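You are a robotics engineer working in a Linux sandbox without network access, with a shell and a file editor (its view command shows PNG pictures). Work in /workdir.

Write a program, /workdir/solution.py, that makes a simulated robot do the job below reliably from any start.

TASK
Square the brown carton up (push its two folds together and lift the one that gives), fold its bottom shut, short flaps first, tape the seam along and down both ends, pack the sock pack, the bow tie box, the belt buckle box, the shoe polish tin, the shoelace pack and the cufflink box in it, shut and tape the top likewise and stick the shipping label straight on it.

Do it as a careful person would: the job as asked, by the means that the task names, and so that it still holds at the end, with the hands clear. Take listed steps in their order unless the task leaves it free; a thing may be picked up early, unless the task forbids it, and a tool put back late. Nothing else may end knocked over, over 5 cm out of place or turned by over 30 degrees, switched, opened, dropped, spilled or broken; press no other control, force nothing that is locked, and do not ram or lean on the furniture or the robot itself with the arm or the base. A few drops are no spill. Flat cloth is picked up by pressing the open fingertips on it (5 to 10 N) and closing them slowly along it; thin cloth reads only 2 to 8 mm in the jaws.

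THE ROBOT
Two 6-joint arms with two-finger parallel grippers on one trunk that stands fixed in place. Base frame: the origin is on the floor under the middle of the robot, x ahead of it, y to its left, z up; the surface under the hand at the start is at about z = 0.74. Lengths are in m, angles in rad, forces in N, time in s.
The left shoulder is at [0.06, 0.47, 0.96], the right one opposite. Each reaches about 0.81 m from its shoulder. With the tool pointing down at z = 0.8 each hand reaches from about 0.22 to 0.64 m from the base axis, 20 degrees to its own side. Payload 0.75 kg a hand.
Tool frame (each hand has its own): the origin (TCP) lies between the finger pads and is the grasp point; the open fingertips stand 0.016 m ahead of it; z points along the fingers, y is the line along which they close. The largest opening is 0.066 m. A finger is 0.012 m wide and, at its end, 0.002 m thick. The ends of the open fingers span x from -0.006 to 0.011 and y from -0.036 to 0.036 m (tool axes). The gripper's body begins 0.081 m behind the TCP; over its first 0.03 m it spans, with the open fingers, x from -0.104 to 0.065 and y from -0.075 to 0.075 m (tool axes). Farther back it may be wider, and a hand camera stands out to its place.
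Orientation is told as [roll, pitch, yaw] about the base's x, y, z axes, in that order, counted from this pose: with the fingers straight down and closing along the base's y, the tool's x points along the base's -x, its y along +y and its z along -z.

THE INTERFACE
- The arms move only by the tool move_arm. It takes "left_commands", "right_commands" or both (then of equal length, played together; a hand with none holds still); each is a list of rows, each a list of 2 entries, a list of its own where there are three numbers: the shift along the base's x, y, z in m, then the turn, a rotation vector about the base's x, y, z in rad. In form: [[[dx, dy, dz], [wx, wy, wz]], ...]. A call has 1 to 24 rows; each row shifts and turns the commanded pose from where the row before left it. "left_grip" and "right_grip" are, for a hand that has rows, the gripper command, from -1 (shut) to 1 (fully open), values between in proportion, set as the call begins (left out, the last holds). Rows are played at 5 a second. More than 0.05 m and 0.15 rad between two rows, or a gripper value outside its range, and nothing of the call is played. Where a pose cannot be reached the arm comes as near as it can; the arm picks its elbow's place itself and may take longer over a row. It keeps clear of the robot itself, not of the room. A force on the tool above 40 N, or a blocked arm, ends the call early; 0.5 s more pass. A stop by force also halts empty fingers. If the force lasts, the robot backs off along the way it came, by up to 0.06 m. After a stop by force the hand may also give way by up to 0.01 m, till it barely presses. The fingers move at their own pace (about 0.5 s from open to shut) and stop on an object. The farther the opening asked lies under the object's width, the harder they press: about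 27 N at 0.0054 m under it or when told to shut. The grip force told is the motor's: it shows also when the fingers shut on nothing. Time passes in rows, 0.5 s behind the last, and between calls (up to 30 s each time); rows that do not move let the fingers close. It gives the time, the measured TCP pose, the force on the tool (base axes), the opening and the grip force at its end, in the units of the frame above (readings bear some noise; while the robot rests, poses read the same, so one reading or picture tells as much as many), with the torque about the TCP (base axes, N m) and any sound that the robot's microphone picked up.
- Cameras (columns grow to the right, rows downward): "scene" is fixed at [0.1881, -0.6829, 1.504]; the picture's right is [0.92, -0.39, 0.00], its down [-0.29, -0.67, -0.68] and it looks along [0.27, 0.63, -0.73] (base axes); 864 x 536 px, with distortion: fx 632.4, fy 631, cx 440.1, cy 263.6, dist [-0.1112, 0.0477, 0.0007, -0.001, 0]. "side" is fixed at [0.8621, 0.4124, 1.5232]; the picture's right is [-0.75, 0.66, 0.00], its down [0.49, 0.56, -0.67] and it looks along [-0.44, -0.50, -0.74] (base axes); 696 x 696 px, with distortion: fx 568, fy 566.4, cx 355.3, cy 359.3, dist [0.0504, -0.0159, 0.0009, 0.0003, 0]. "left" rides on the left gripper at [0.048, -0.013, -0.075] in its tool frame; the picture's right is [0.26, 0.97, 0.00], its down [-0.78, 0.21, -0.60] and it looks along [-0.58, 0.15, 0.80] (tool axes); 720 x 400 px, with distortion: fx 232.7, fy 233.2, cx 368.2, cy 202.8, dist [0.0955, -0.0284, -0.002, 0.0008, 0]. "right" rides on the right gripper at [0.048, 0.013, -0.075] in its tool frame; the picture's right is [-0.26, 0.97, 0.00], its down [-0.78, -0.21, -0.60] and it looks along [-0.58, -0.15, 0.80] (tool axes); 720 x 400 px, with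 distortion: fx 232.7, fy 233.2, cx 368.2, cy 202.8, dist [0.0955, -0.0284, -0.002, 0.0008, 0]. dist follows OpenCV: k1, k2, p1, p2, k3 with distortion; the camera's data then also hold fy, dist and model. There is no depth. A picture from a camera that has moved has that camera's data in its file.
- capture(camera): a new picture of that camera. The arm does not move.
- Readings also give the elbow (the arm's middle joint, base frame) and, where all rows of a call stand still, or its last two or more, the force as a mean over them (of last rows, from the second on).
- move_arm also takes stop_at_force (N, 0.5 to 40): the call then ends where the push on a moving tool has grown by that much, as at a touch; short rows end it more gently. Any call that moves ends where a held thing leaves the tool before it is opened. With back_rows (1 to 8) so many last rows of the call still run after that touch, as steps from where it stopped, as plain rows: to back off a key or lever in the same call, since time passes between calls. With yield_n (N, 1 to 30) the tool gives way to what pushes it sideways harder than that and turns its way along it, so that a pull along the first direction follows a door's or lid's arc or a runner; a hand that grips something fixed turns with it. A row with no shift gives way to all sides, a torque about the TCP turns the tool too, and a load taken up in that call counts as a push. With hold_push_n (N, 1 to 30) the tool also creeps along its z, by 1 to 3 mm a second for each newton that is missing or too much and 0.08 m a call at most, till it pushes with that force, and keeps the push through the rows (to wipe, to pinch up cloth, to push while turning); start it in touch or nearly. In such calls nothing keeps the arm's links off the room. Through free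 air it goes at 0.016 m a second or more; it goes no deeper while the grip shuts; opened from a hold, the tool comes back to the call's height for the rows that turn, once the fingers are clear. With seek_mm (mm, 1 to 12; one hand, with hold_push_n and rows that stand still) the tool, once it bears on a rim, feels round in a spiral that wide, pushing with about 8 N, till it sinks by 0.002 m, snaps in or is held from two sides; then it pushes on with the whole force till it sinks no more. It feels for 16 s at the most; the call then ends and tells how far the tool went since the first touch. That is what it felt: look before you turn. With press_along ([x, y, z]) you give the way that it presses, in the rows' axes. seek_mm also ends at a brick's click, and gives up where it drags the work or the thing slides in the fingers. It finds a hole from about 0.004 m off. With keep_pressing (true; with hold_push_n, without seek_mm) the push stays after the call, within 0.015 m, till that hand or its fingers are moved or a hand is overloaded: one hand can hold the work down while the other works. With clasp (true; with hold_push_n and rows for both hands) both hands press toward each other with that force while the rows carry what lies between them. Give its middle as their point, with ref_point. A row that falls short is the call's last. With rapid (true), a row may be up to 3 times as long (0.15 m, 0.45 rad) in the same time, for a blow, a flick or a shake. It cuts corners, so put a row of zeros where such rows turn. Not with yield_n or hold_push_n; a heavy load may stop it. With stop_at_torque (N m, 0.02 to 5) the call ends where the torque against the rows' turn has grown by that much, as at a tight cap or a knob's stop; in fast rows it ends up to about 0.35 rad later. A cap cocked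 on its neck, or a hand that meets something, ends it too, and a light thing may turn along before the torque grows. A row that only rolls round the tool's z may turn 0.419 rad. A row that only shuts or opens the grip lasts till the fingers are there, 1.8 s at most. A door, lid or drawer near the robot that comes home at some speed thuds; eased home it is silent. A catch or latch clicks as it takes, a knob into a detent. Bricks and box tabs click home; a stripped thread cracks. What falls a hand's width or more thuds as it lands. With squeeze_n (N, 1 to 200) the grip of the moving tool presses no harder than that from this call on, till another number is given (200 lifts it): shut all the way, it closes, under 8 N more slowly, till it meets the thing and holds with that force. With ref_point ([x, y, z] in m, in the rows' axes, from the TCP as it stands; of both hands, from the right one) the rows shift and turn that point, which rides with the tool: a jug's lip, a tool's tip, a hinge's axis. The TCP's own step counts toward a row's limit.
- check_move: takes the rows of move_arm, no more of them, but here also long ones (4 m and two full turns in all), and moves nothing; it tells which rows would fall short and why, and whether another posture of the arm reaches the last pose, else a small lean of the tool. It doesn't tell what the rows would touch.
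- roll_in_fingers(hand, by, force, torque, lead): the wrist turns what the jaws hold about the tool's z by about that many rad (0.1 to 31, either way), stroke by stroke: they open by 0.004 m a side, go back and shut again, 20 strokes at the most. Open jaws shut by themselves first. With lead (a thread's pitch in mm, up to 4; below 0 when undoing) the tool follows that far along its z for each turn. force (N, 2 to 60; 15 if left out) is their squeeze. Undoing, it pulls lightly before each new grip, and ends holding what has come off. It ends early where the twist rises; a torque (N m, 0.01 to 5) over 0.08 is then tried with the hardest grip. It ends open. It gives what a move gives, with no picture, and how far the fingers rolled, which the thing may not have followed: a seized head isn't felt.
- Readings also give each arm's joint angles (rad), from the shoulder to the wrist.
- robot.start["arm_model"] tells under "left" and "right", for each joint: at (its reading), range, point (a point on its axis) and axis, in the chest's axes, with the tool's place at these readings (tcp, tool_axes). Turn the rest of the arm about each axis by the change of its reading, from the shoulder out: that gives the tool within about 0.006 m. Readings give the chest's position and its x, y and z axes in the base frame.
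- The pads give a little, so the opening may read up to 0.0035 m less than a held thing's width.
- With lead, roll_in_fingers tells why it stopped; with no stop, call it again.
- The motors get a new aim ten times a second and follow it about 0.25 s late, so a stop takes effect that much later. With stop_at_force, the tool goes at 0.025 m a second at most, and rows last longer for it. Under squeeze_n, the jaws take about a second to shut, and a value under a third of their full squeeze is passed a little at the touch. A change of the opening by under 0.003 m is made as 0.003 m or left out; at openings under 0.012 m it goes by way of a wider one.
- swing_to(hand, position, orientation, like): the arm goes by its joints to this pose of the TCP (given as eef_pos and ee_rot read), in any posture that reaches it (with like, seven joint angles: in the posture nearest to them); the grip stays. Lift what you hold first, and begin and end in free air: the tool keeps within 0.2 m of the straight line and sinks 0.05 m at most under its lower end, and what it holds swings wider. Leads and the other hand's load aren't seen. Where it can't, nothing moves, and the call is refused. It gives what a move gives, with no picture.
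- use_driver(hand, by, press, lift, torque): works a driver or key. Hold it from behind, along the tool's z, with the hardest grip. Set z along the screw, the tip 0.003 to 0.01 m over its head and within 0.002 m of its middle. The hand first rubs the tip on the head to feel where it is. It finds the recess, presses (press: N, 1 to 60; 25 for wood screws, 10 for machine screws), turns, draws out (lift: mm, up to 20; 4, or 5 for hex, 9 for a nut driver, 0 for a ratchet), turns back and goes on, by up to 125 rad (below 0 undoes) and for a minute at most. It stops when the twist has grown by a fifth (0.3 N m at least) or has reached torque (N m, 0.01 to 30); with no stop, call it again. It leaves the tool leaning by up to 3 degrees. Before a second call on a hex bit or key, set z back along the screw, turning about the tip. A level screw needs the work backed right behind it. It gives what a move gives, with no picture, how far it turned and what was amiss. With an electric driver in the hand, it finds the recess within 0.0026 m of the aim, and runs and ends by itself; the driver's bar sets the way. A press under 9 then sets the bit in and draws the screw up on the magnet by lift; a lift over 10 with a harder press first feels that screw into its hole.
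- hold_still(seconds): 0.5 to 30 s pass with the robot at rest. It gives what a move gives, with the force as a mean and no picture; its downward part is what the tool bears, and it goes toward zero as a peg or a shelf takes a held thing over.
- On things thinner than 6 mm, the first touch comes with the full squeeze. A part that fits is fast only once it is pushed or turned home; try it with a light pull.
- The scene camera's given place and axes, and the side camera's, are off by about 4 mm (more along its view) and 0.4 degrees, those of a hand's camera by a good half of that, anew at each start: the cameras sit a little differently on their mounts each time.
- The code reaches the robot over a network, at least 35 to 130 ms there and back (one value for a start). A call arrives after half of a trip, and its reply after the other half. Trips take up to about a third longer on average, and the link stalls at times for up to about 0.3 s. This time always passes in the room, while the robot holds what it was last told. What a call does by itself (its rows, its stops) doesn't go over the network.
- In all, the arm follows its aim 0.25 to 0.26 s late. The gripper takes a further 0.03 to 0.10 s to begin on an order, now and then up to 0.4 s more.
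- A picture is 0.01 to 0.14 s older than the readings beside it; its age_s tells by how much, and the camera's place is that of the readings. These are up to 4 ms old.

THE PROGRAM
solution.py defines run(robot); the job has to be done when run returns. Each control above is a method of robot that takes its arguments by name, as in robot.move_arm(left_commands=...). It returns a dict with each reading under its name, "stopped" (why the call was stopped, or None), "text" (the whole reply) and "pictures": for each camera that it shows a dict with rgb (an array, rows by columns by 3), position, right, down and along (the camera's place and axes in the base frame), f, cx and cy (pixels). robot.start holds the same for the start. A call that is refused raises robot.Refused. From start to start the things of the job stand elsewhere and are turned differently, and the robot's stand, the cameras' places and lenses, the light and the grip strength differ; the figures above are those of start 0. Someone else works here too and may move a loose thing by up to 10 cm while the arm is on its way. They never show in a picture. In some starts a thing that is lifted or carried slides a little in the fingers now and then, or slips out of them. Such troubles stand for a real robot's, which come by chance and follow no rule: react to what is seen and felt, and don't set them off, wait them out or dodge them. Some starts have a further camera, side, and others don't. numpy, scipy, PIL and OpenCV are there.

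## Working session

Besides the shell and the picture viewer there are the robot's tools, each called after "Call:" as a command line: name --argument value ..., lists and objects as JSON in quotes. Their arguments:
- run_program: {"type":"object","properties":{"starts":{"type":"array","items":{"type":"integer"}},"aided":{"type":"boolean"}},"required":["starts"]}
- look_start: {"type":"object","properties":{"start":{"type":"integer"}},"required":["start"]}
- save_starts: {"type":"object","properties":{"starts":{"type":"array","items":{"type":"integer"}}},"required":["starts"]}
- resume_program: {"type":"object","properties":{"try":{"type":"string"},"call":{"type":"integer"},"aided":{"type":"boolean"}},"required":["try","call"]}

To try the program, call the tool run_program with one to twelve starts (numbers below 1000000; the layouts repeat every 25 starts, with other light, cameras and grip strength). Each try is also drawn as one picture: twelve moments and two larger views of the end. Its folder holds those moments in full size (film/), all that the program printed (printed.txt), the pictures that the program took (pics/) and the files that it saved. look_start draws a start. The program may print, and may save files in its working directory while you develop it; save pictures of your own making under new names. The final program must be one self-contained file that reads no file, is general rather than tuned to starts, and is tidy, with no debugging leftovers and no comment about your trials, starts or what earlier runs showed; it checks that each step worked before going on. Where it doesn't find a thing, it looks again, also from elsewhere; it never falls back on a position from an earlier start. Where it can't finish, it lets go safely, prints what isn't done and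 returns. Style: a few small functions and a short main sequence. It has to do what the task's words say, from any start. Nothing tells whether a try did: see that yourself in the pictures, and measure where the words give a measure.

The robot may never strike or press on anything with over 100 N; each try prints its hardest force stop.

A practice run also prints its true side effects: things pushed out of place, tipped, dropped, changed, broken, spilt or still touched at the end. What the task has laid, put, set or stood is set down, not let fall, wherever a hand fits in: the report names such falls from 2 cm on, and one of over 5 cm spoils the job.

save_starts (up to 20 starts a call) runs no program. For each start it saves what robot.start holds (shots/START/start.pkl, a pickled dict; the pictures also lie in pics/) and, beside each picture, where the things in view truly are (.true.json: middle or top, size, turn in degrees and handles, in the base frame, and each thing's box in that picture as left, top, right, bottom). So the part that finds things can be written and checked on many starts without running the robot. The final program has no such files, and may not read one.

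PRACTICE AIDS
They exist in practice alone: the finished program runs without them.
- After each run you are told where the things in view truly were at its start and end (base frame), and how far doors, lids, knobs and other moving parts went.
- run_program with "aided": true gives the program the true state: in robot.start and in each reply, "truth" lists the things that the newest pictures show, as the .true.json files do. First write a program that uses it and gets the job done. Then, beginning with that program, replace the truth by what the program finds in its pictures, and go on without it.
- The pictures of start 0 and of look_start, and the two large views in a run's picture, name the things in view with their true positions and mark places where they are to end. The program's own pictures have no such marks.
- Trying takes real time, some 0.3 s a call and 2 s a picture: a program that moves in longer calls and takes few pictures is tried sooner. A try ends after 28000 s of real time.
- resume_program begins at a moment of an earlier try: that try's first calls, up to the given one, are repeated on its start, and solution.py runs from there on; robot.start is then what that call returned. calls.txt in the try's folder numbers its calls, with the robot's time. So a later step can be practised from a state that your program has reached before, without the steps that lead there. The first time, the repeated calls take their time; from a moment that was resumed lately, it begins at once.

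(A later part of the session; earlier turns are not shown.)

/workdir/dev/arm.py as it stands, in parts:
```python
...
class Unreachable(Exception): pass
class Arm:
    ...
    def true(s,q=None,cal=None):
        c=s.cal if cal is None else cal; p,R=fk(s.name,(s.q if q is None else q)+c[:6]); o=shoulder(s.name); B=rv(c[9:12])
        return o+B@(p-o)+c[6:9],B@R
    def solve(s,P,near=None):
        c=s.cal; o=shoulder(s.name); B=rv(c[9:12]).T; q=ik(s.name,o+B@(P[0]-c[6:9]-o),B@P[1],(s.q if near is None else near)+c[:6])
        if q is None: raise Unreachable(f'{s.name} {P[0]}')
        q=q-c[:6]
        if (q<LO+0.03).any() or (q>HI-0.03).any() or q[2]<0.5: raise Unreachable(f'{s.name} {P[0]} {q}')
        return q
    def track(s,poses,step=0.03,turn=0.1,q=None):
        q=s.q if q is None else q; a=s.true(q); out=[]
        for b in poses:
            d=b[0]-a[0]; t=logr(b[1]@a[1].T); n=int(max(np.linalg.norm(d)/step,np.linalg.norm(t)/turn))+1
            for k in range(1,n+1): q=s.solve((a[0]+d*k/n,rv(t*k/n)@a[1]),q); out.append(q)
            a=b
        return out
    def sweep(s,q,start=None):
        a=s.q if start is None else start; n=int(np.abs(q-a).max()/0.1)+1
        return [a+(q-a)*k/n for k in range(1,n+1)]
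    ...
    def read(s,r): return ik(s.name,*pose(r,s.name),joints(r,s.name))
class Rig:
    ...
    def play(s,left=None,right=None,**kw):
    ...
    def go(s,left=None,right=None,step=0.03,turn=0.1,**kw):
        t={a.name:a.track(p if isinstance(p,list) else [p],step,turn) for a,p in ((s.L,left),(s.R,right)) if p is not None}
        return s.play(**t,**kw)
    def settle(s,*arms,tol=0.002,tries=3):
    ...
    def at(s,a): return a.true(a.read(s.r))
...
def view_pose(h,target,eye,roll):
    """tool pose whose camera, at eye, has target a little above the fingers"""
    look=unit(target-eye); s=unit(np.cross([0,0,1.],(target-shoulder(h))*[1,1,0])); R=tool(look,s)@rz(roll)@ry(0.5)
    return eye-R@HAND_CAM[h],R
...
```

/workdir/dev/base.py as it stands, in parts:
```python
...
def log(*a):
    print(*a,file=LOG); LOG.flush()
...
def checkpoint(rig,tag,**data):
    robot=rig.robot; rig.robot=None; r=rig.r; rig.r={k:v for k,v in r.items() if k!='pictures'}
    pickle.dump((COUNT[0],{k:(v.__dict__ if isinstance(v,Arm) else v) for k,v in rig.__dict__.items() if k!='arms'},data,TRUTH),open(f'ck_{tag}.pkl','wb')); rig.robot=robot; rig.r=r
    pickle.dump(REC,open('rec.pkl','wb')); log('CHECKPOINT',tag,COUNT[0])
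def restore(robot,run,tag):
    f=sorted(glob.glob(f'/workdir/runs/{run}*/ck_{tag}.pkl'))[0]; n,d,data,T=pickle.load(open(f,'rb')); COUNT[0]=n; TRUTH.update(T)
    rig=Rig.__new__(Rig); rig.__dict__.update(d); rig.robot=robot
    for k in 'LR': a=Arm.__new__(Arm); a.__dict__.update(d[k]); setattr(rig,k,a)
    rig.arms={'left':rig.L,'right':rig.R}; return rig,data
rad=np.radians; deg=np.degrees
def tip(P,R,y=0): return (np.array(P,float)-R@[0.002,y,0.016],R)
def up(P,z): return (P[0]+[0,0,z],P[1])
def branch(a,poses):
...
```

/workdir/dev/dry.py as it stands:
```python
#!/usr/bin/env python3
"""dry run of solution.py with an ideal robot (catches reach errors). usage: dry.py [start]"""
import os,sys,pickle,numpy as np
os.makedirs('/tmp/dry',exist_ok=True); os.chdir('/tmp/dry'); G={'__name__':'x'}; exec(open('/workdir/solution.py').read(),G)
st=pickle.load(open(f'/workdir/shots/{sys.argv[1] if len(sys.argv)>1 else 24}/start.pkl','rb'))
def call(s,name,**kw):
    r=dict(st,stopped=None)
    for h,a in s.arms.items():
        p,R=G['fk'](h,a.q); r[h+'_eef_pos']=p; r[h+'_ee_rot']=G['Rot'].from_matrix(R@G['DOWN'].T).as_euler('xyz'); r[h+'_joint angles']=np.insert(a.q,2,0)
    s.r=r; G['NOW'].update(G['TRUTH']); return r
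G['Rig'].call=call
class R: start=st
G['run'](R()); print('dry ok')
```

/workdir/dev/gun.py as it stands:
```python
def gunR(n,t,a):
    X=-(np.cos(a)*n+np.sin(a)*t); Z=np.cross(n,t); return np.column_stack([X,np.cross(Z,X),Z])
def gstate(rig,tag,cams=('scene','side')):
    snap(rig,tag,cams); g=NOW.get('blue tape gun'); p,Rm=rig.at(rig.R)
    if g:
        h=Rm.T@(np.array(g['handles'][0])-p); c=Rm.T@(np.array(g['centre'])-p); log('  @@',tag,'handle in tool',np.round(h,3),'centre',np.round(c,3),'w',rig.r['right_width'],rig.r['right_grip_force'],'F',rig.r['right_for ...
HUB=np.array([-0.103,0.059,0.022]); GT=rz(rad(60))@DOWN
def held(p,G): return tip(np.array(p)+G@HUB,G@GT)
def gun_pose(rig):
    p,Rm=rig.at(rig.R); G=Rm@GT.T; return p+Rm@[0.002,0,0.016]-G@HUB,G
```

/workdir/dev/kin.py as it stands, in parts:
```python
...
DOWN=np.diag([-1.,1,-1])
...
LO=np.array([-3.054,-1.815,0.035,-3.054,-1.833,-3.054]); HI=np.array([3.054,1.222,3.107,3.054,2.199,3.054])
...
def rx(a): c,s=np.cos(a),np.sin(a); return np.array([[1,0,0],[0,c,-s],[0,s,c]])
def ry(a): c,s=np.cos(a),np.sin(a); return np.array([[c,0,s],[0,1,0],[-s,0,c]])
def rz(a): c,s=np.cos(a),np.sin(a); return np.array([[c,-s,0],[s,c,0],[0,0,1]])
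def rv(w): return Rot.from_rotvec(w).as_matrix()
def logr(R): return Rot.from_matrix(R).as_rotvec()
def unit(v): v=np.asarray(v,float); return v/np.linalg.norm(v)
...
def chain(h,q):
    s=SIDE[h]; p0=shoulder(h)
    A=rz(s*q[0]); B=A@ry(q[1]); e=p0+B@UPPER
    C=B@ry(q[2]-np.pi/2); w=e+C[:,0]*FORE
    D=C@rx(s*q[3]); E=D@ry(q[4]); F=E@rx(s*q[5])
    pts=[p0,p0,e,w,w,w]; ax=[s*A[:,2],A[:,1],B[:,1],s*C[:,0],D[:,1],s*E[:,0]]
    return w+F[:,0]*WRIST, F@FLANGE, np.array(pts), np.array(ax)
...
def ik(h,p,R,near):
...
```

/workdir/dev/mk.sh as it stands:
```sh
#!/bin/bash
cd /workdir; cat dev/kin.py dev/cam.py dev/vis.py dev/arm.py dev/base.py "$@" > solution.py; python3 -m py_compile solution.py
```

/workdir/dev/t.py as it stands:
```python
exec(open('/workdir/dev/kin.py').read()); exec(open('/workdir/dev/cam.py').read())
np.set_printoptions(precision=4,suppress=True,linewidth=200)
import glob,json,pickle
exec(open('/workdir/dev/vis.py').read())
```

Call:
resume_program --try "022_start24" --call 56 --aided true

```text
start 24: the program ran to its end; ended at 115 s after 36 calls; force stops 2, the hardest at 54 N; side effects: prize carton left is still touched; tape gun is still touched; picture: runs/024_start24/film.png
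truly, at the start (base frame, m): brown carton middle [0.43, -0.035, 0.742], turned -90.0 degrees; sock pack middle [0.289, 0.184, 0.759], turned 62.0 degrees; brown carton inside top [0.383, -0.035, 0.828], turned -90.0 degrees; bow tie box middle [0.507, 0.162, 0.753], turned 92.0 degrees; belt buckle box middle [0.39, 0.277, 0.752], turned -87.0 degrees; shoe polish tin middle [0.467, 0.264, 0.751], turned 97.0 degrees; shoelace pack middle [0.601, 0.116, 0.75], turned -1.0 degrees; cufflink box middle [0.305, 0.275, 0.755], turned -95.0 degrees; shipping label middle [0.59, 0.225, 0.815], turned -90.0 degrees; small sail middle [0.355, 0.381, 0.779], turned -90.0 degrees; small sail middle [0.355, 0.436, 0.779], turned -90.0 degrees; topmast middle [0.49, 0.355, 0.783], turned -70.0 degrees; brown carton front bottom flap middle [0.334, -0.035, 0.742], turned to 0.0 degrees (shut 90.0, open 0.0); brown carton back bottom flap middle [0.334, -0.205, 0.752], turned to 0.0 degrees (shut 90.0, open 0.0); brown carton left bottom flap middle [0.338, 0.0, 0.749], turned to 0.0 degrees (shut 90.0, open 0.0); brown carton back wall middle [0.43, -0.205, 0.752], turned to 178.0 degrees (shut 90.0, open 0.0)
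truly, at the end (base frame, m): brown carton middle [0.431, -0.036, 0.742], turned -90.0 degrees; sock pack middle [0.289, 0.184, 0.759], turned 62.0 degrees; brown carton inside top [0.384, -0.036, 0.828], turned -90.0 degrees; bow tie box middle [0.507, 0.162, 0.753], turned 92.0 degrees; belt buckle box middle [0.39, 0.277, 0.752], turned -87.0 degrees; shoe polish tin middle [0.467, 0.264, 0.751], turned 97.0 degrees; shoelace pack middle [0.601, 0.116, 0.75], turned -1.0 degrees; cufflink box middle [0.305, 0.275, 0.755], turned -95.0 degrees; shipping label middle [0.59, 0.225, 0.815], turned -90.0 degrees; blue tape gun middle [0.487, -0.292, 0.89], turned 123.0 degrees; brown carton left wall middle [0.431, -0.001, 0.749], turned to 2.0 degrees (shut 90.0, open 0.0); brown carton left top flap middle [0.524, -0.002, 0.749], turned to 0.0 degrees (shut 90.0, open 0.0); brown carton front top flap middle [0.527, -0.037, 0.742], turned to 0.1 degrees (shut 90.0, open 0.0); brown carton left bottom flap middle [0.339, -0.001, 0.749], turned to 0.0 degrees (shut 90.0, open 0.0); brown carton back wall middle [0.43, -0.206, 0.752], turned to 178.0 degrees (shut 90.0, open 0.0); brown carton front bottom flap middle [0.335, -0.036, 0.742], turned to 0.0 degrees (shut 90.0, open 0.0)
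truly, parts that move: brown carton front bottom flap turns from 90 (shut) to 0 (open) degrees: 0 at the start, 0 to 0 on the way, 0 at the end; brown carton back bottom flap turns from 90 (shut) to 0 (open) degrees: 0 at the start, 0 to 0 on the way, 0 at the end; brown carton left bottom flap turns from 90 (shut) to 0 (open) degrees: 0 at the start, 0 to 0 on the way, 0 at the end; brown carton back wall turns from 90 (shut) to 0 (open) degrees: 178 at the start, 178 to 178 on the way, 178 at the end; brown carton left wall turns from 90 (shut) to 0 (open) degrees: 2 at the start, 2 to 2 on the way, 2 at the end; brown carton left top flap turns from 90 (shut) to 0 (open) degrees: 0 at the start, 0 to 0 on the way, 0 at the end; brown carton front top flap turns from 90 (shut) to 0 (open) degrees: 0.1 at the start, 0.1 to 0.1 on the way, 0.1 at the end; brown carton right wall turns from 90 (shut) to 0 (open) degrees: 2 at the start, 2 to 2 on the way, 2 at the end
```

```bash
cd /workdir; W=170 dev/lg 'r at|@@|!!' | tail -32; python3 dev/mont.py 0 right 1.3 4 30,80,300,330
```

```text
57 r at [ 0.422 -0.266 0.89 ] err [-1 1 1] rot [0 1 5] F [-1.9,-2.1,4.1] w 0.0274 q [ 0.55 0.51 2.58 -0.05 -1.52 1.13]
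58 r at [ 0.421 -0.267 0.876] err [-1 0 2] rot [-1 -4 -2] F [-2.5,-1.9,4.3] w 0.0274 q [ 0.55 0.58 2.56 -0.04 -1.58 1.13]
59 r at [ 0.421 -0.266 0.873] err [-2 1 -1] rot [-5 -4 6] F [-2.3,-1.6,5.2] w 0.0274 q [ 0.55 0.6 2.56 -0.04 -1.59 1.13]
 @@ 55 handle in tool [0.092 0.102 0.04 ] centre [0.031 0.03 0.04 ] w 0.0274 27.6 F [-2.3,-1.6,5.2] []
62 r at [ 0.413 -0.251 0.872] err [ 0 -1 0] rot [-7 -7 -7] F [-1.9,-2.6,6.4] w 0.0274 q [ 0.64 0.6 2.55 0.06 -1.59 1.12]
63 r at [ 0.409 -0.249 0.896] err [-4 1 1] rot [-1 -4 7] F [1.5,2.5,-14.9] w 0.0274 q [ 0.64 0.49 2.59 0.05 -1.51 1.12]
 @@ up handle in tool [0.093 0.101 0.04 ] centre [0.03 0.03 0.04] w 0.0274 28.1 F [1.5,2.5,-14.9] []
66 r at [ 0.457 -0.326 0.89 ] err [-1 2 2] rot [ 1 -1 2] F [-4.4,1.3,2.9] w 0.0274 q [ 0.24 0.52 2.54 -0.35 -1.5 2.02]
67 r at [ 0.457 -0.327 0.875] err [-1 1 2] rot [-4 -3 6] F [-3.5,0.0,4.2] w 0.0274 q [ 0.23 0.58 2.53 -0.36 -1.55 2.01]
68 r at [ 0.457 -0.328 0.874] err [-1 0 1] rot [ 1 -4 -2] F [-5.1,-0.6,2.9] w 0.0274 q [ 0.23 0.59 2.52 -0.36 -1.56 2.01]
 @@ 5 handle in tool [0.093 0.099 0.047] centre [0.031 0.027 0.042] w 0.0274 28.4 F [-5.1,-0.6,2.9] []
71 r at [ 0.446 -0.311 0.871] err [-2 -1 0] rot [ 5 6 -5] F [4.0,-0.5,4.4] w 0.0274 q [ 0.32 0.6 2.55 -0.26 -1.57 2.01]
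72 r at [ 0.445 -0.31 0.895] err [-3 0 2] rot [2 3 3] F [2.9,0.9,-14.7] w 0.0274 q [ 0.32 0.49 2.57 -0.27 -1.5 2.02]
 @@ up handle in tool [0.091 0.1 0.046] centre [0.03 0.027 0.041] w 0.0274 28.0 F [2.9,0.9,-14.7] []
75 r at [ 0.46 -0.331 0.866] err [0 0 2] rot [1 1 3] F [-3.2,-1.0,4.1] w 0.0274 q [ 0.21 0.63 2.51 -0.38 -1.56 2.35]
76 r at [ 0.46 -0.33 0.85] err [0 1 1] rot [0 0 7] F [-2.2,-1.0,3.4] w 0.0274 q [ 0.21 0.69 2.48 -0.38 -1.61 2.34]
77 r at [ 0.46 -0.33 0.848] err [ 0 1 -1] rot [3 3 4] F [-4.1,0.6,2.4] w 0.0274 q [ 0.21 0.7 2.48 -0.38 -1.61 2.34]
 @@ -15 handle in tool [0.089 0.101 0.047] centre [0.029 0.027 0.042] w 0.0274 27.5 F [-4.1,0.6,2.4] []
80 r at [ 0.447 -0.315 0.845] err [-2 -1 -2] rot [ 3 10 -8] F [4.4,-1.0,3.0] w 0.0274 q [ 0.3 0.71 2.51 -0.28 -1.64 2.34]
81 r at [ 0.448 -0.313 0.87 ] err [-2 0 1] rot [7 3 4] F [2.4,0.8,-15.1] w 0.0274 q [ 0.3 0.61 2.54 -0.29 -1.58 2.36]
 @@ up handle in tool [0.085 0.103 0.047] centre [0.027 0.028 0.042] w 0.0274 28.0 F [2.4,0.8,-15.1] []
84 r at [ 0.454 -0.319 0.844] err [0 1 6] rot [ -2 -16 3] F [-9.0,0.0,14.3] w 0.0274 q [ 0.26 0.73 2.48 -0.33 -1.65 2.58]
85 r at [ 0.452 -0.318 0.846] err [-2 3 22] rot [-10 -37 11] F [-2.6,1.2,5.0] w 0.0274 q [ 0.27 0.74 2.48 -0.33 -1.68 2.56]
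 !! ['stopped in row 4 (right hand): the force on the tool passed its limit at 54 N (the readings are from after the stop); the commanded pose is now the measured one']
86 r at [ 0.452 -0.318 0.846] err [0 0 1] rot [4 1 1] F [0.7,1.5,-7.6] w 0.0274 q [ 0.27 0.74 2.48 -0.33 -1.68 2.57]
 @@ -30 handle in tool [0.084 0.103 0.049] centre [0.028 0.027 0.043] w 0.0274 28.0 F [0.7,1.5,-7.6] []
89 r at [ 0.452 -0.318 0.847] err [ 8 -15 25] rot [-26 -72 -27] F [-3.0,0.8,5.0] w 0.0274 q [ 0.3 0.75 2.48 -0.27 -1.72 2.53]
 !! ['stopped in row 6 (right hand): the force on the tool passed its limit at 42 N (the readings are from after the stop); the commanded pose is now the measured one']
90 r at [ 0.445 -0.304 0.853] err [ 1 -1 9] rot [ 19 -11 1] F [1.4,-0.3,-15.9] w 0.0274 q [ 0.35 0.7 2.51 -0.24 -1.66 2.61]
 @@ up handle in tool [0.084 0.103 0.049] centre [0.027 0.027 0.043] w 0.0274 27.3 F [1.4,-0.3,-15.9] []
/workdir/runs/024_start24 8
```

View /workdir/v/m.png

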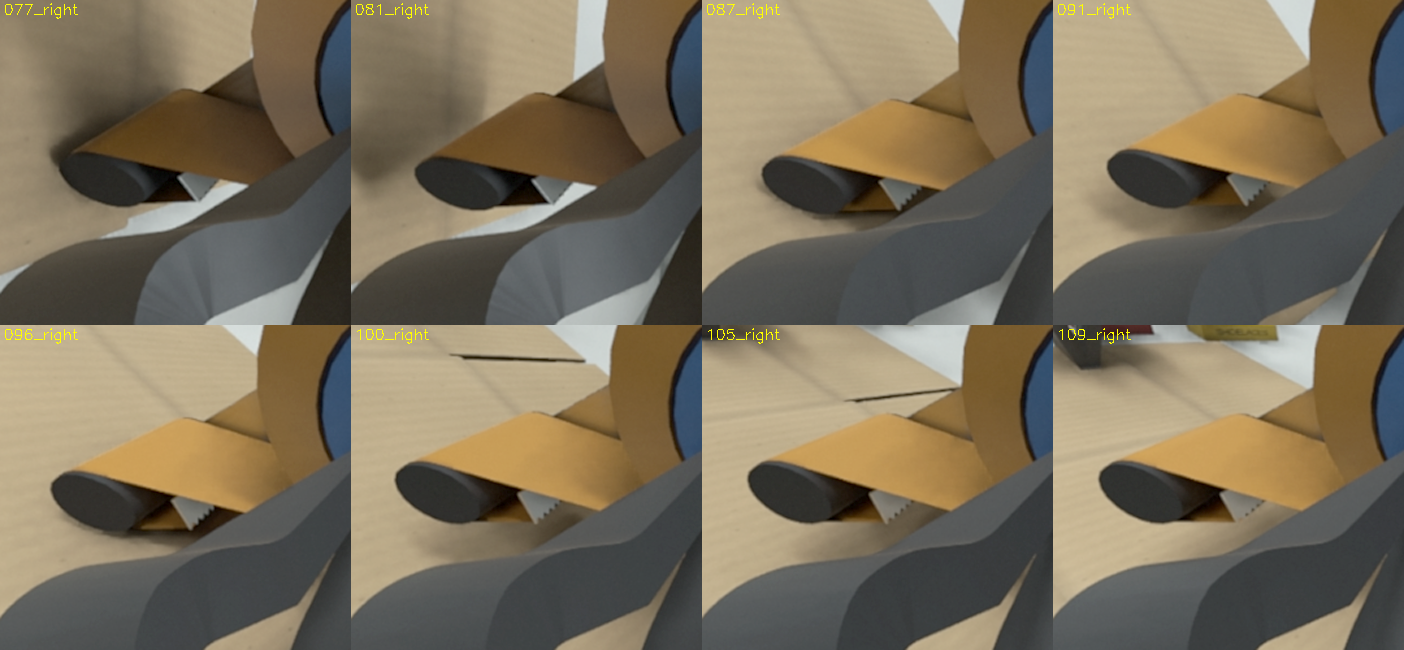

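```bash
cd /workdir; python3 - <<'E'
import cv2,numpy as np,glob
def c(f,x,y,s=4,w=165,h=110):
    im=cv2.imread(f)[y:y+h,x:x+w]; im=(255*(im/255.)**0.6).astype(np.uint8); return cv2.resize(im,None,fx=s,fy=s,interpolation=cv2.INTER_CUBIC)
d='runs/024_start24/pics/'
a=[c(d+n+'_right.png',60,170) for n in('087','091','096','100')]
s=cv2.imread(sorted(glob.glob(d+'*scene.png'))[-1]); s=cv2.resize(s[200:536,300:740],None,fx=3,fy=3,interpolation=cv2.INTER_CUBIC)[:700]
cv2.imwrite('v/m.png',np.vstack([np.hstack(a[:2]),np.hstack(a[2:]),s]))
E
```

```text
(no output)
```

View /workdir/v/m.png

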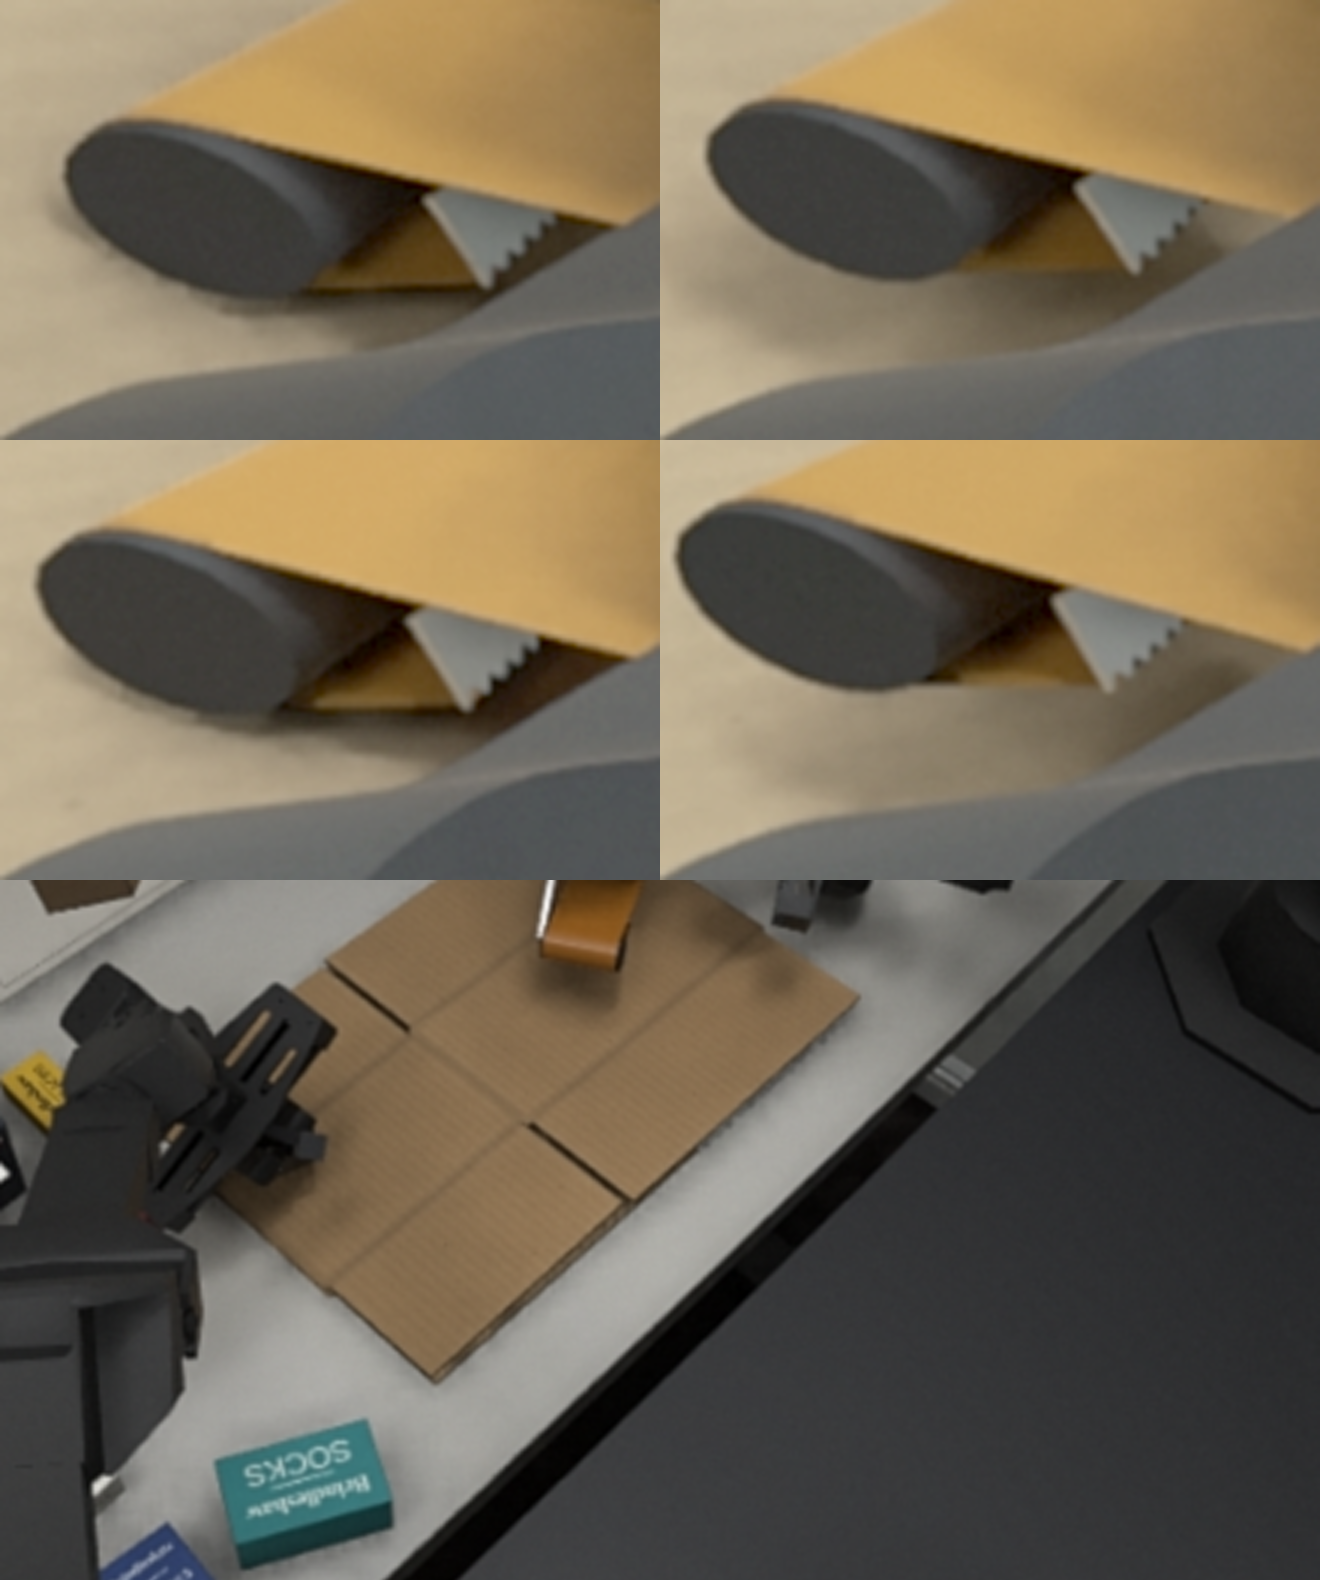

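```bash
cd /workdir; python3 - <<'E'
s=open('dev/arm.py').read()
s=s.replace('''            for k in range(1,n+1): q=s.solve((a[0]+d*k/n,rv(t*k/n)@a[1]),q); out.append(q)''','''            for k in range(1,n+1): q=s.follow((a[0]+d*k/n,rv(t*k/n)@a[1]),q); out.append(q)''')
s=s.replace('''    def track(s''','''    def follow(s,P,q0):
        try:
            q=s.solve(P,q0)
            if np.abs(q-q0).max()<0.3: return q
        except Unreachable:
            if abs(q0[4])>0.3: raise
        q=q0.copy()
        for _ in range(6):
            p,R=s.true(q); _,_,pts,ax=chain(s.name,q+s.cal[:6]); J=np.vstack([np.cross(ax,p-pts).T*1000,ax.T*60,np.eye(6)*3])
            q=np.clip(q+np.linalg.lstsq(J,np.concatenate([(P[0]-p)*1000,logr(P[1]@R.T)*60,(q0-q)*3]),rcond=None)[0],LO+0.03,HI-0.03)
        p,R=s.true(q)
        if np.linalg.norm(p-P[0])>0.002 or np.linalg.norm(logr(P[1]@R.T))>0.06: raise Unreachable(f'{s.name} {P[0]} {q}')
        return q
    def track(s''')
open('dev/arm.py','w').write(s)
s=open('dev/gun.py').read()
s=s[:s.index('HUB=')]+'''GRIP=np.array([-0.19,0.034,-0.003]); GT=ry(-rad(36))@DOWN
def held(p,G): return (np.array(p)+G@GRIP,G@GT)
def gun_pose(rig):
    p,Rm=rig.at(rig.R); G=Rm@GT.T; return p-G@GRIP,G
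'''
open('dev/gun.py','w').write(s)
E
cat > dev/e9.py <<'E'
def run(robot):
    rig,d=restore(robot,'006','cal'); L,R=rig.L,rig.R
    g0=np.array([0.587,-0.481,0.769]); G0=rz(rad(5)); P=held(g0,G0); n0=np.array([0,0,1.5,0,1,0])
    q=R.solve(up(P,0.08),n0); log(q,R.solve(P,q)); rig.play(right=R.sweep(q),right_grip=0.6); rig.go(right=P,step=0.01); rig.settle(R)
    rig.play(right=[R.q]*5,right_grip=-1); gstate(rig,'grip',['side']); R.push=np.array([0,0,3.])
    rig.go(right=up(P,0.15),step=0.015); gstate(rig,'lift',['side','right'])
    n=np.array([0,0,1.]); t=unit([-0.5,0.866,0]); S=np.array([0.48,-0.29,0.766])
    Q=lambda s,h=0,a=30:held(S+t*s+n*h,gunR(n,t,rad(a)))
    q=branch(R,[Q(0,0.1),Q(0,0),Q(0,0,-35),Q(0.1,0,60)]); log(q)
    path=R.sweep(q); log(np.round([ (lambda p,Rm:(p-Rm@GT.T@GRIP)[2])(*R.true(x)) for x in path],2))
    rig.play(right=path); gstate(rig,'turned',['side','scene','right'])
    Lp=lambda z:tip([0.46,0.06,z],rx(-0.4)@DOWN)
    rig.play(left=L.sweep(L.solve(Lp(0.83),n0)),left_grip=-1); rig.go(left=Lp(0.75),step=0.015); L.push=np.array([0,0,-12.]); rig.go(left=[Lp(0.747)]*3)
    rig.go(right=Q(0,0.015)); gstate(rig,'near',['side','scene','right']); checkpoint(rig,'gun')
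E
dev/mk.sh dev/gun.py dev/e9.py; python3 dev/dry.py; grep -v ' at \|##\|@@' /tmp/dry/log.txt
```

```text
[ 0.0283 -0.0322  2.6041 -0.5418 -0.0726  0.4276] [ 0.0245  0.3315  2.6149 -0.1342 -0.4403  0.0106]Traceback (most recent call last):
  File "/workdir/dev/dry.py", line 13, in <module>
    G['run'](R()); print('dry ok')
    ~~~~~~~~^^^^^
  File "<string>", line 341, in run
  File "<string>", line 321, in branch
  File "<string>", line 317, in branch
  File "<string>", line 179, in track
  File "<string>", line 173, in follow
x.Unreachable: right [ 0.492  -0.3048  0.9286] [ 0.3691  0.0742  2.2555 -0.4765 -0.156   3.024 ]
```

```bash
cd /workdir; cat > dev/a7.py <<'E'
exec(open('/workdir/dev/t.py').read()); exec(open('/workdir/dev/arm.py').read()); rad=np.radians
def gunR(n,t,a):
    X=-(np.cos(a)*n+np.sin(a)*t); Z=np.cross(n,t); return np.column_stack([X,np.cross(Z,X),Z])
Z=np.array([0,0,1.])
def path(c,psi,top,A0=0,A1=70):
    t=rz(psi)@[0,1,0]; o=np.array([c[0],c[1],top]); pts=[(-.135,-.06,A0),(-.135,0,A0),(-.12,.011,A0)]+[(s,.011,A0+(A1-A0)*(s+.12)/.24) for s in np.linspace(-.1,.12,8)]+[(.135,0,A1),(.135,-.06,A1)]
    return [(o+t*s+Z*h,gunR(Z,t,rad(a))) for s,h,a in pts]
def score(P,GT,GR,h='right'):
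    best=(-9,None)
    for near in ([0,0,1.5,0,1,0],[0,0,1.5,0,-1,0],[0,0,1.5,2,1,-2],[0,0,1.5,-2,1,2],[0,0,1.5,2,-1,-2],[0,0,1.5,-2,-1,2]):
        q=np.array(near,float); Q=[]
        for p,G in P:
            q=ik(h,p+G@GR,G@GT,q)
            if q is None: return best
            Q.append(q)
        Q=np.array(Q); m=min((Q-LO).min(),(HI-Q).min(),np.abs(Q[:,4]).min()-0.1,Q[:,2].min()-0.6,(1.2-np.abs(np.diff(Q,axis=0)).max()))
        if m>best[0]: best=(m,Q)
    return best
if __name__=='__main__':
  for name,GT,GR in [('cam36',ry(-rad(36))@DOWN,[-.19,.034,0]),('d405_36',ry(-rad(36))@DOWN@rz(np.pi),[-.19,.034,0]),('cam0',DOWN,[-.19,.034,0]),('d405_0',DOWN@rz(np.pi),[-.19,.034,0])]:
    for top in (.853,.935):
        print(name,top)
        for c in [(.42,-.15),(.42,-.05),(.42,.05),(.5,-.1)]:
            print('  ',c,' '.join('%5.2f'%score(path(c,rad(psi),top),GT,np.array(GR))[0] for psi in range(-40,131,15)))
  print(list(range(-40,131,15)))
E
python3 dev/a7.py
```

```text
cam36 0.853
   (0.42, -0.15) -9.00 -9.00 -9.00 -9.00 -9.00 -1.10 -0.92 -0.33 -0.00 -0.93 -9.00 -9.00
   (0.42, -0.05) -9.00 -9.00 -9.00 -9.00 -9.00 -9.00 -1.33 -1.05  0.02 -9.00 -9.00 -9.00
   (0.42, 0.05) -9.00 -9.00 -9.00 -9.00 -9.00 -9.00 -9.00 -1.49 -9.00 -9.00 -9.00 -9.00
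   (0.5, -0.1) -9.00 -9.00 -9.00 -9.00 -9.00 -9.00 -1.27 -0.93 -9.00 -9.00 -9.00 -9.00
cam36 0.935
   (0.42, -0.15) -9.00 -9.00 -9.00 -9.00 -9.00 -4.56 -4.51 -1.32 -0.83 -9.00 -9.00 -9.00
   (0.42, -0.05) -9.00 -9.00 -9.00 -9.00 -9.00 -9.00 -4.66 -1.46 -9.00 -9.00 -9.00 -9.00
   (0.42, 0.05) -9.00 -9.00 -9.00 -9.00 -9.00 -9.00 -9.00 -9.00 -9.00 -9.00 -9.00 -9.00
   (0.5, -0.1) -9.00 -9.00 -9.00 -9.00 -9.00 -9.00 -4.65 -9.00 -9.00 -9.00 -9.00 -9.00
d405_36 0.853
   (0.42, -0.15) -9.00 -9.00 -9.00 -9.00 -9.00  0.16  0.15 -0.33 -0.00 -0.24 -9.00 -9.00
   (0.42, -0.05) -9.00 -9.00 -9.00 -9.00 -9.00 -9.00  0.16  0.16  0.02 -9.00 -9.00 -9.00
   (0.42, 0.05) -9.00 -9.00 -9.00 -9.00 -9.00 -9.00 -9.00  0.20 -9.00 -9.00 -9.00 -9.00
   (0.5, -0.1) -9.00 -9.00 -9.00 -9.00 -9.00 -9.00  0.23  0.06 -9.00 -9.00 -9.00 -9.00
d405_36 0.935
   (0.42, -0.15) -9.00 -9.00 -9.00 -9.00 -9.00  0.23  0.44  0.30  0.06 -9.00 -9.00 -9.00
   (0.42, -0.05) -9.00 -9.00 -9.00 -9.00 -9.00 -9.00  0.23  0.34 -9.00 -9.00 -9.00 -9.00
   (0.42, 0.05) -9.00 -9.00 -9.00 -9.00 -9.00 -9.00 -9.00 -9.00 -9.00 -9.00 -9.00 -9.00
   (0.5, -0.1) -9.00 -9.00 -9.00 -9.00 -9.00 -9.00  0.36 -9.00 -9.00 -9.00 -9.00 -9.00
cam0 0.853
   (0.42, -0.15) -9.00 -9.00 -9.00 -9.00 -0.05 -4.69 -4.72 -4.75 -4.77  0.18 -9.00 -9.00
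   (0.42, -0.05) -9.00 -9.00 -9.00 -9.00 -9.00 -4.84 -4.72 -4.72 -4.75 -0.13 -9.00 -9.00
   (0.42, 0.05) -9.00 -9.00 -9.00 -9.00 -9.00 -9.00 -4.69 -4.70 -4.73 -9.00 -9.00 -9.00
   (0.5, -0.1) -9.00 -9.00 -9.00 -9.00 -9.00 -4.70 -4.72 -4.75 -0.03 -9.00 -9.00 -9.00
cam0 0.935
   (0.42, -0.15) -9.00 -9.00 -9.00 -9.00 -0.04 -1.45 -1.48 -4.62 -4.73  0.11 -9.00 -9.00
   (0.42, -0.05) -9.00 -9.00 -9.00 -9.00 -9.00 -4.72 -1.51 -4.63 -4.72 -9.00 -9.00 -9.00
   (0.42, 0.05) -9.00 -9.00 -9.00 -9.00 -9.00 -9.00 -1.48 -1.57 -4.67 -9.00 -9.00 -9.00
   (0.5, -0.1) -9.00 -9.00 -9.00 -9.00 -9.00 -1.53 -1.58 -4.67 -9.00 -9.00 -9.00 -9.00
d405_0 0.853
   (0.42, -0.15) -9.00 -9.00 -9.00 -9.00  0.17  0.40  0.56  0.44  0.18  0.03 -9.00 -9.00
   (0.42, -0.05) -9.00 -9.00 -9.00 -9.00 -9.00  0.12  0.38  0.55  0.39 -0.13 -9.00 -9.00
   (0.42, 0.05) -9.00 -9.00 -9.00 -9.00 -9.00 -9.00  0.09  0.37  0.19 -9.00 -9.00 -9.00
   (0.5, -0.1) -9.00 -9.00 -9.00 -9.00 -9.00  0.25  0.47  0.42 -0.03 -9.00 -9.00 -9.00
d405_0 0.935
   (0.42, -0.15) -9.00 -9.00 -9.00 -9.00  0.34  0.34  0.39  0.50  0.37  0.11 -9.00 -9.00
   (0.42, -0.05) -9.00 -9.00 -9.00 -9.00 -9.00  0.28  0.32  0.41  0.43 -9.00 -9.00 -9.00
   (0.42, 0.05) -9.00 -9.00 -9.00 -9.00 -9.00 -9.00  0.21  0.27 -0.05 -9.00 -9.00 -9.00
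   (0.5, -0.1) -9.00 -9.00 -9.00 -9.00 -9.00  0.28  0.34  0.48 -9.00 -9.00 -9.00 -9.00
[-40, -25, -10, 5, 20, 35, 50, 65, 80, 95, 110, 125]
```

```bash
cd /workdir; W=170 dev/lg 'r at|@@|!!' 023 | head -12; python3 - <<'E'
import cv2,numpy as np,glob
d='runs/023_start24/pics/'
f=sorted(glob.glob(d+'*.png')); print([x[-13:] for x in f])
r=[x for x in f if 'right' in x and int(x.split('/')[-1][:3])>56][:2]; s=[x for x in f if 'scene' in x and int(x.split('/')[-1][:3])>56][:2]
g=lambda im:(255*(im/255.)**0.6).astype(np.uint8)
a=np.hstack([cv2.resize(g(cv2.imread(x))[0:300,0:400],None,fx=1.7,fy=1.7) for x in r]); b=np.hstack([cv2.resize(g(cv2.imread(x))[120:320,440:710],(680,510),interpolation=cv2.INTER_CUBIC) for x in s])
cv2.imwrite('v/m.png',np.vstack([a,b]))
E
```

```text
57 r at [ 0.447 -0.311 0.898] err [ 0 -1 0] rot [ 2 0 -6] F [4.4,0.0,-14.4] w 0.0274 q [ 0.32 0.48 2.57 -0.26 -1.49 1.59]
58 r at [ 0.446 -0.309 0.885] err [-2 2 2] rot [ 1 -4 6] F [-2.8,-1.0,3.7] w 0.0274 q [ 0.32 0.54 2.55 -0.27 -1.54 1.57]
59 r at [ 0.447 -0.31 0.883] err [-1 0 0] rot [ 3 -11 -1] F [-2.9,0.0,12.8] w 0.0274 q [ 0.32 0.56 2.55 -0.27 -1.55 1.57]
60 r at [ 0.424 -0.283 0.866] err [ -6 -3 -14] rot [-27 34 4] F [2.9,0.3,1.9] w 0.0274 q [ 0.47 0.59 2.58 -0.12 -1.56 1.56]
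 @@ 30 handle in tool [0.122 0.042 0.051] centre [0.033 0.012 0.043] w 0.0274 28.0 F [2.9,0.3,1.9] []
63 r at [ 0.428 -0.282 0.904] err [-3 -2 1] rot [ 5 3 -3] F [3.1,0.8,-14.9] w 0.0272 q [ 0.47 0.45 2.6 -0.11 -1.48 1.58]
 @@ up handle in tool [0.122 0.041 0.05 ] centre [0.032 0.012 0.043] w 0.0272 27.4 F [3.1,0.8,-14.9] []
66 r at [ 0.452 -0.317 0.894] err [0 2 8] rot [ 15 -19 5] F [0.1,0.8,2.1] w 0.0 q [ 0.28 0.52 2.55 -0.32 -1.53 2.02]
 !! ['stopped in row 5 (right hand): the held thing left the tool; the commanded pose is now the measured one']
67 r at [ 0.454 -0.319 0.88 ] err [2 0 9] rot [ 11 -31 1] F [-3.4,0.0,6.7] w 0.0 q [ 0.27 0.59 2.53 -0.32 -1.58 2. ]
68 r at [ 0.454 -0.321 0.869] err [ 1 -2 -2] rot [-2 -1 -7] F [1.5,0.0,3.7] w 0.0 q [ 0.27 0.61 2.52 -0.31 -1.57 2. ]
69 r at [ 0.431 -0.291 0.861] err [-5 -2 -7] rot [-12 21 -1] F [4.1,-0.3,4.1] w 0.0 q [ 0.43 0.63 2.56 -0.16 -1.59 2. ]
['071_scene.png', '077_scene.png', '078_right.png', '080_scene.png', '081_right.png', '087_scene.png', '088_right.png', '090_scene.png', '091_right.png', '097_scene.png', '098_right.png', '100_scene.png', '101_right.png', '107_scene.png', '108_right.png', '110_scene.png', '111_right.png']
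```

View /workdir/v/m.png

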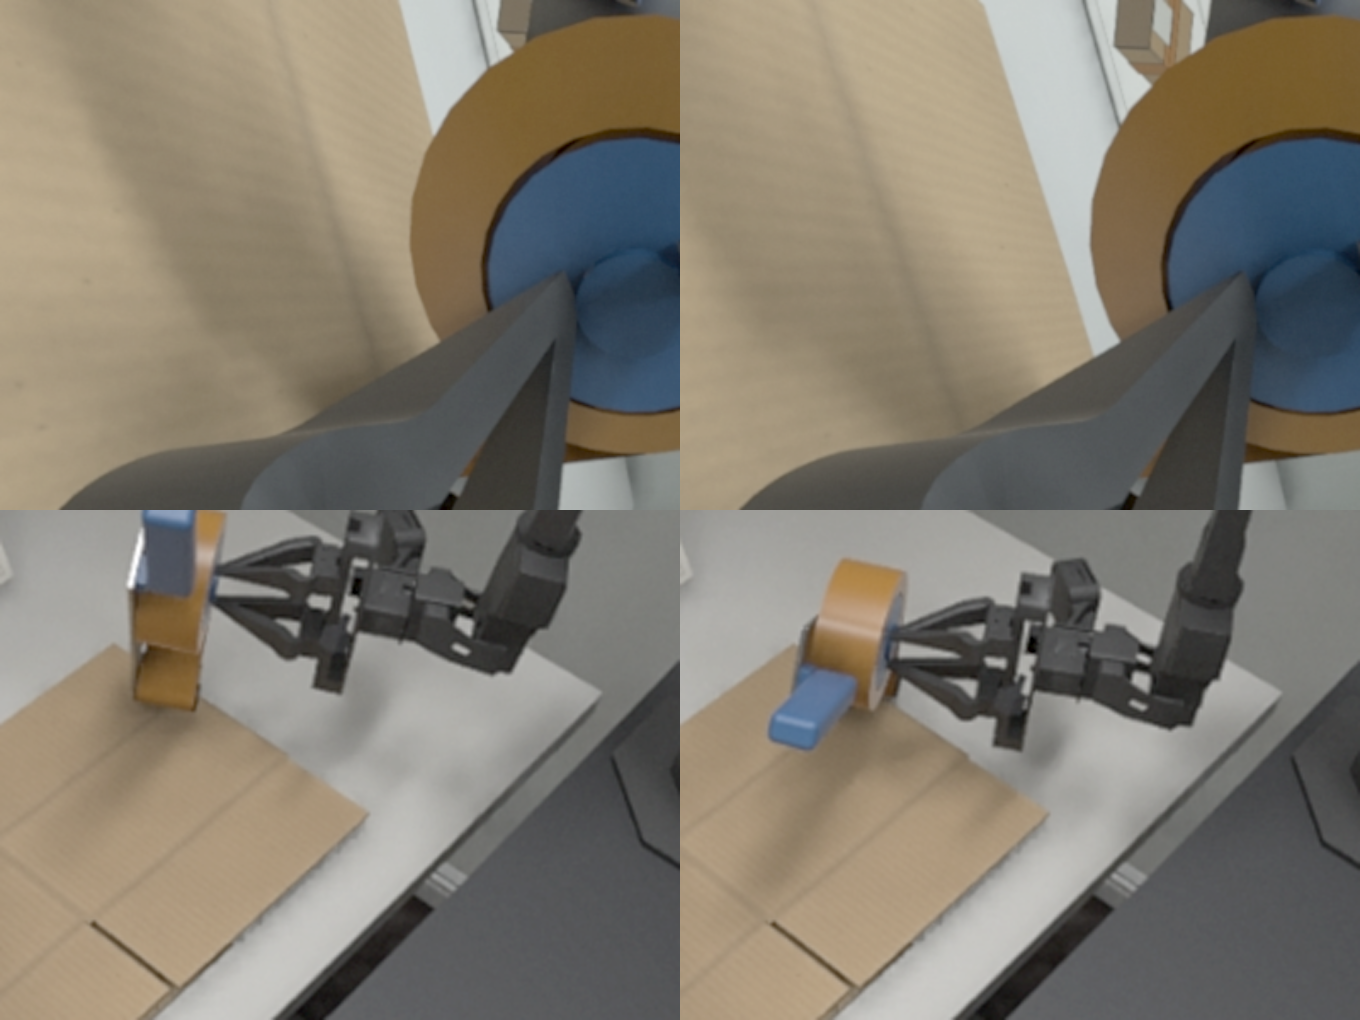

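```bash
cd /workdir; python3 dev/mont.py 23 scene 3 3 440,130,600,290 2:8
```

```text
/workdir/runs/023_start24 6
```

View /workdir/v/m.png

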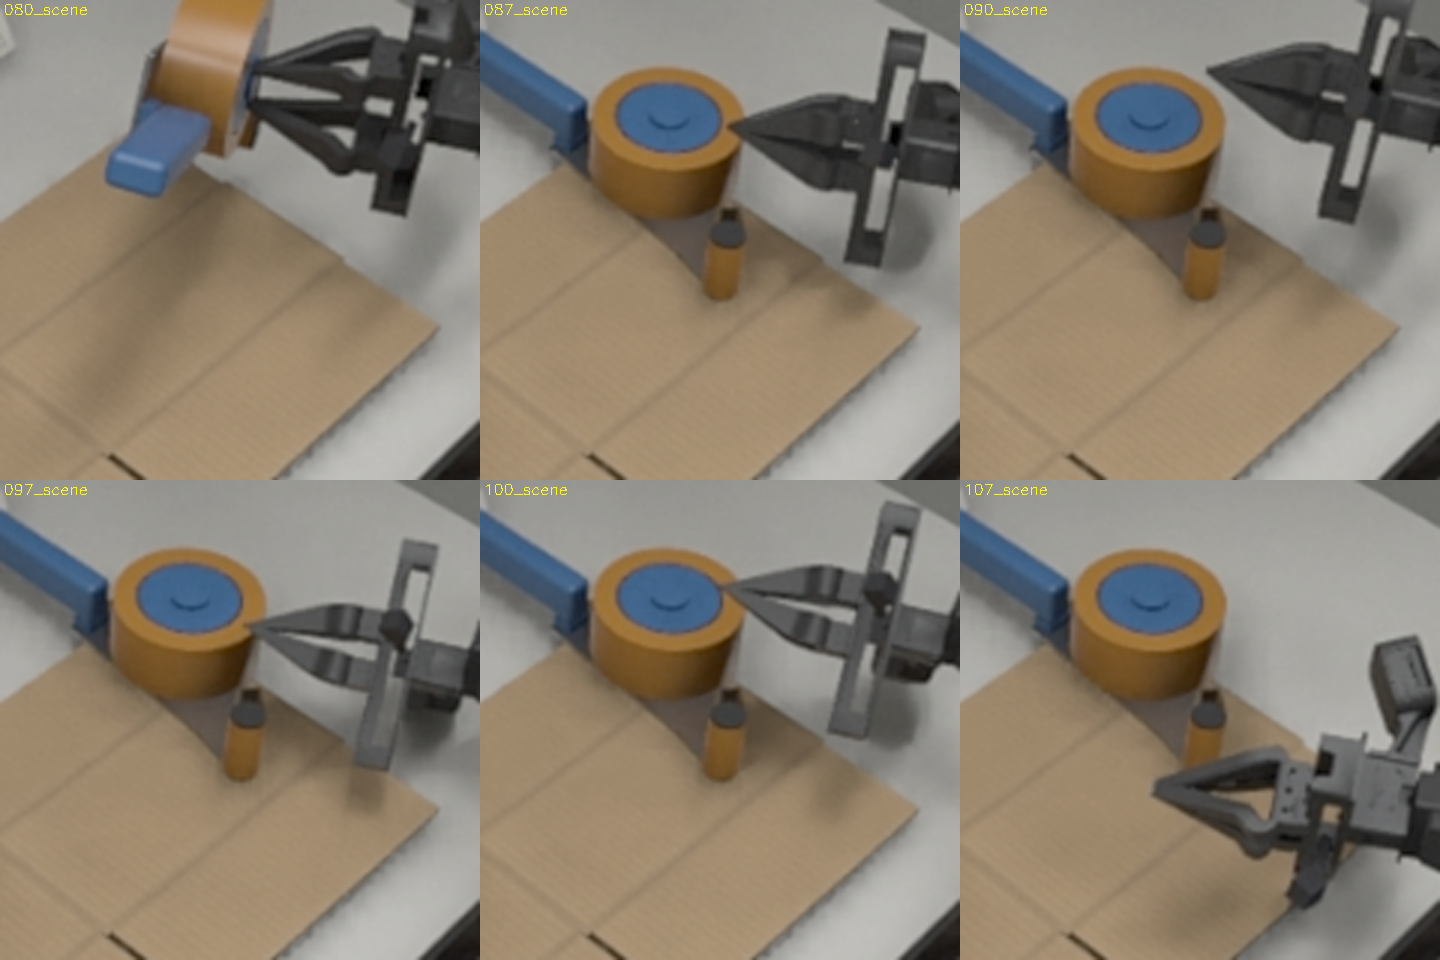

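```bash
cd /workdir; cat > dev/e9.py <<'E'
def run(robot):
    rig,d=restore(robot,'006','cal'); L,R=rig.L,rig.R
    g0=np.array([0.587,-0.481,0.769]); G0=rz(rad(5)); P=held(g0,G0); n0=np.array([0,0,1.5,0,1,0])
    q=R.solve(up(P,0.06),np.array([0,0,1.5,0,-1,0])); rig.play(right=R.sweep(q),right_grip=0.6); rig.go(right=P,step=0.01); rig.settle(R)
    rig.play(right=[R.q]*5,right_grip=-1); gstate(rig,'grip',['side']); R.push=np.array([0,0,3.])
    rig.go(right=up(P,0.2),step=0.015); gstate(rig,'lift',['side','right'])
    n=np.array([0,0,1.]); t=unit([-1,0,0]); S=np.array([0.47,0.0,0.762])
    Q=lambda s,h=0,a=30:held(S+t*s+n*h,gunR(n,t,rad(a)))
    q=branch(R,[Q(0,0.12),Q(0,0),Q(0.1,0,30)]); log(q)
    path=R.sweep(q); log(np.round([ (lambda p,Rm:(p-Rm@GT.T@GRIP)[2])(*R.true(x)) for x in path],2))
    rig.play(right=path); gstate(rig,'turned',['side','scene','right'])
    rig.play(left=L.sweep(L.solve(view_pose('left',np.array([0.45,0,0.76]),np.array([0.47,0.15,0.87]),0),n0)))
    rig.go(right=Q(0,0.015)); gstate(rig,'near',['side','scene','right']); checkpoint(rig,'gun')
    rig.go(right=Q(0,0),step=0.005); s=0
    for F in (3,6,10,15):
        R.push=np.array([0,0,3.-F]); rig.play(right=[R.q]*4); s+=0.018; rig.go(right=Q(s),step=0.006); gstate(rig,F,['scene','left'])
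    R.push=np.array([0,0,3.]); rig.go(right=Q(s,0.03),step=0.01); gstate(rig,'up',['scene','left'])
E
dev/mk.sh dev/gun.py dev/e9.py; python3 dev/dry.py; grep -v ' at \|##\|@@' /tmp/dry/log.txt
```

```text
dry ok
[0.8558 0.2523 1.5534 0.7361 0.4533 1.5886]
[0.98 0.98 0.98 0.98 0.98 0.97 0.97 0.96 0.95 0.94 0.93 0.92 0.91 0.9  0.89 0.89 0.88]
CHECKPOINT gun 34
```

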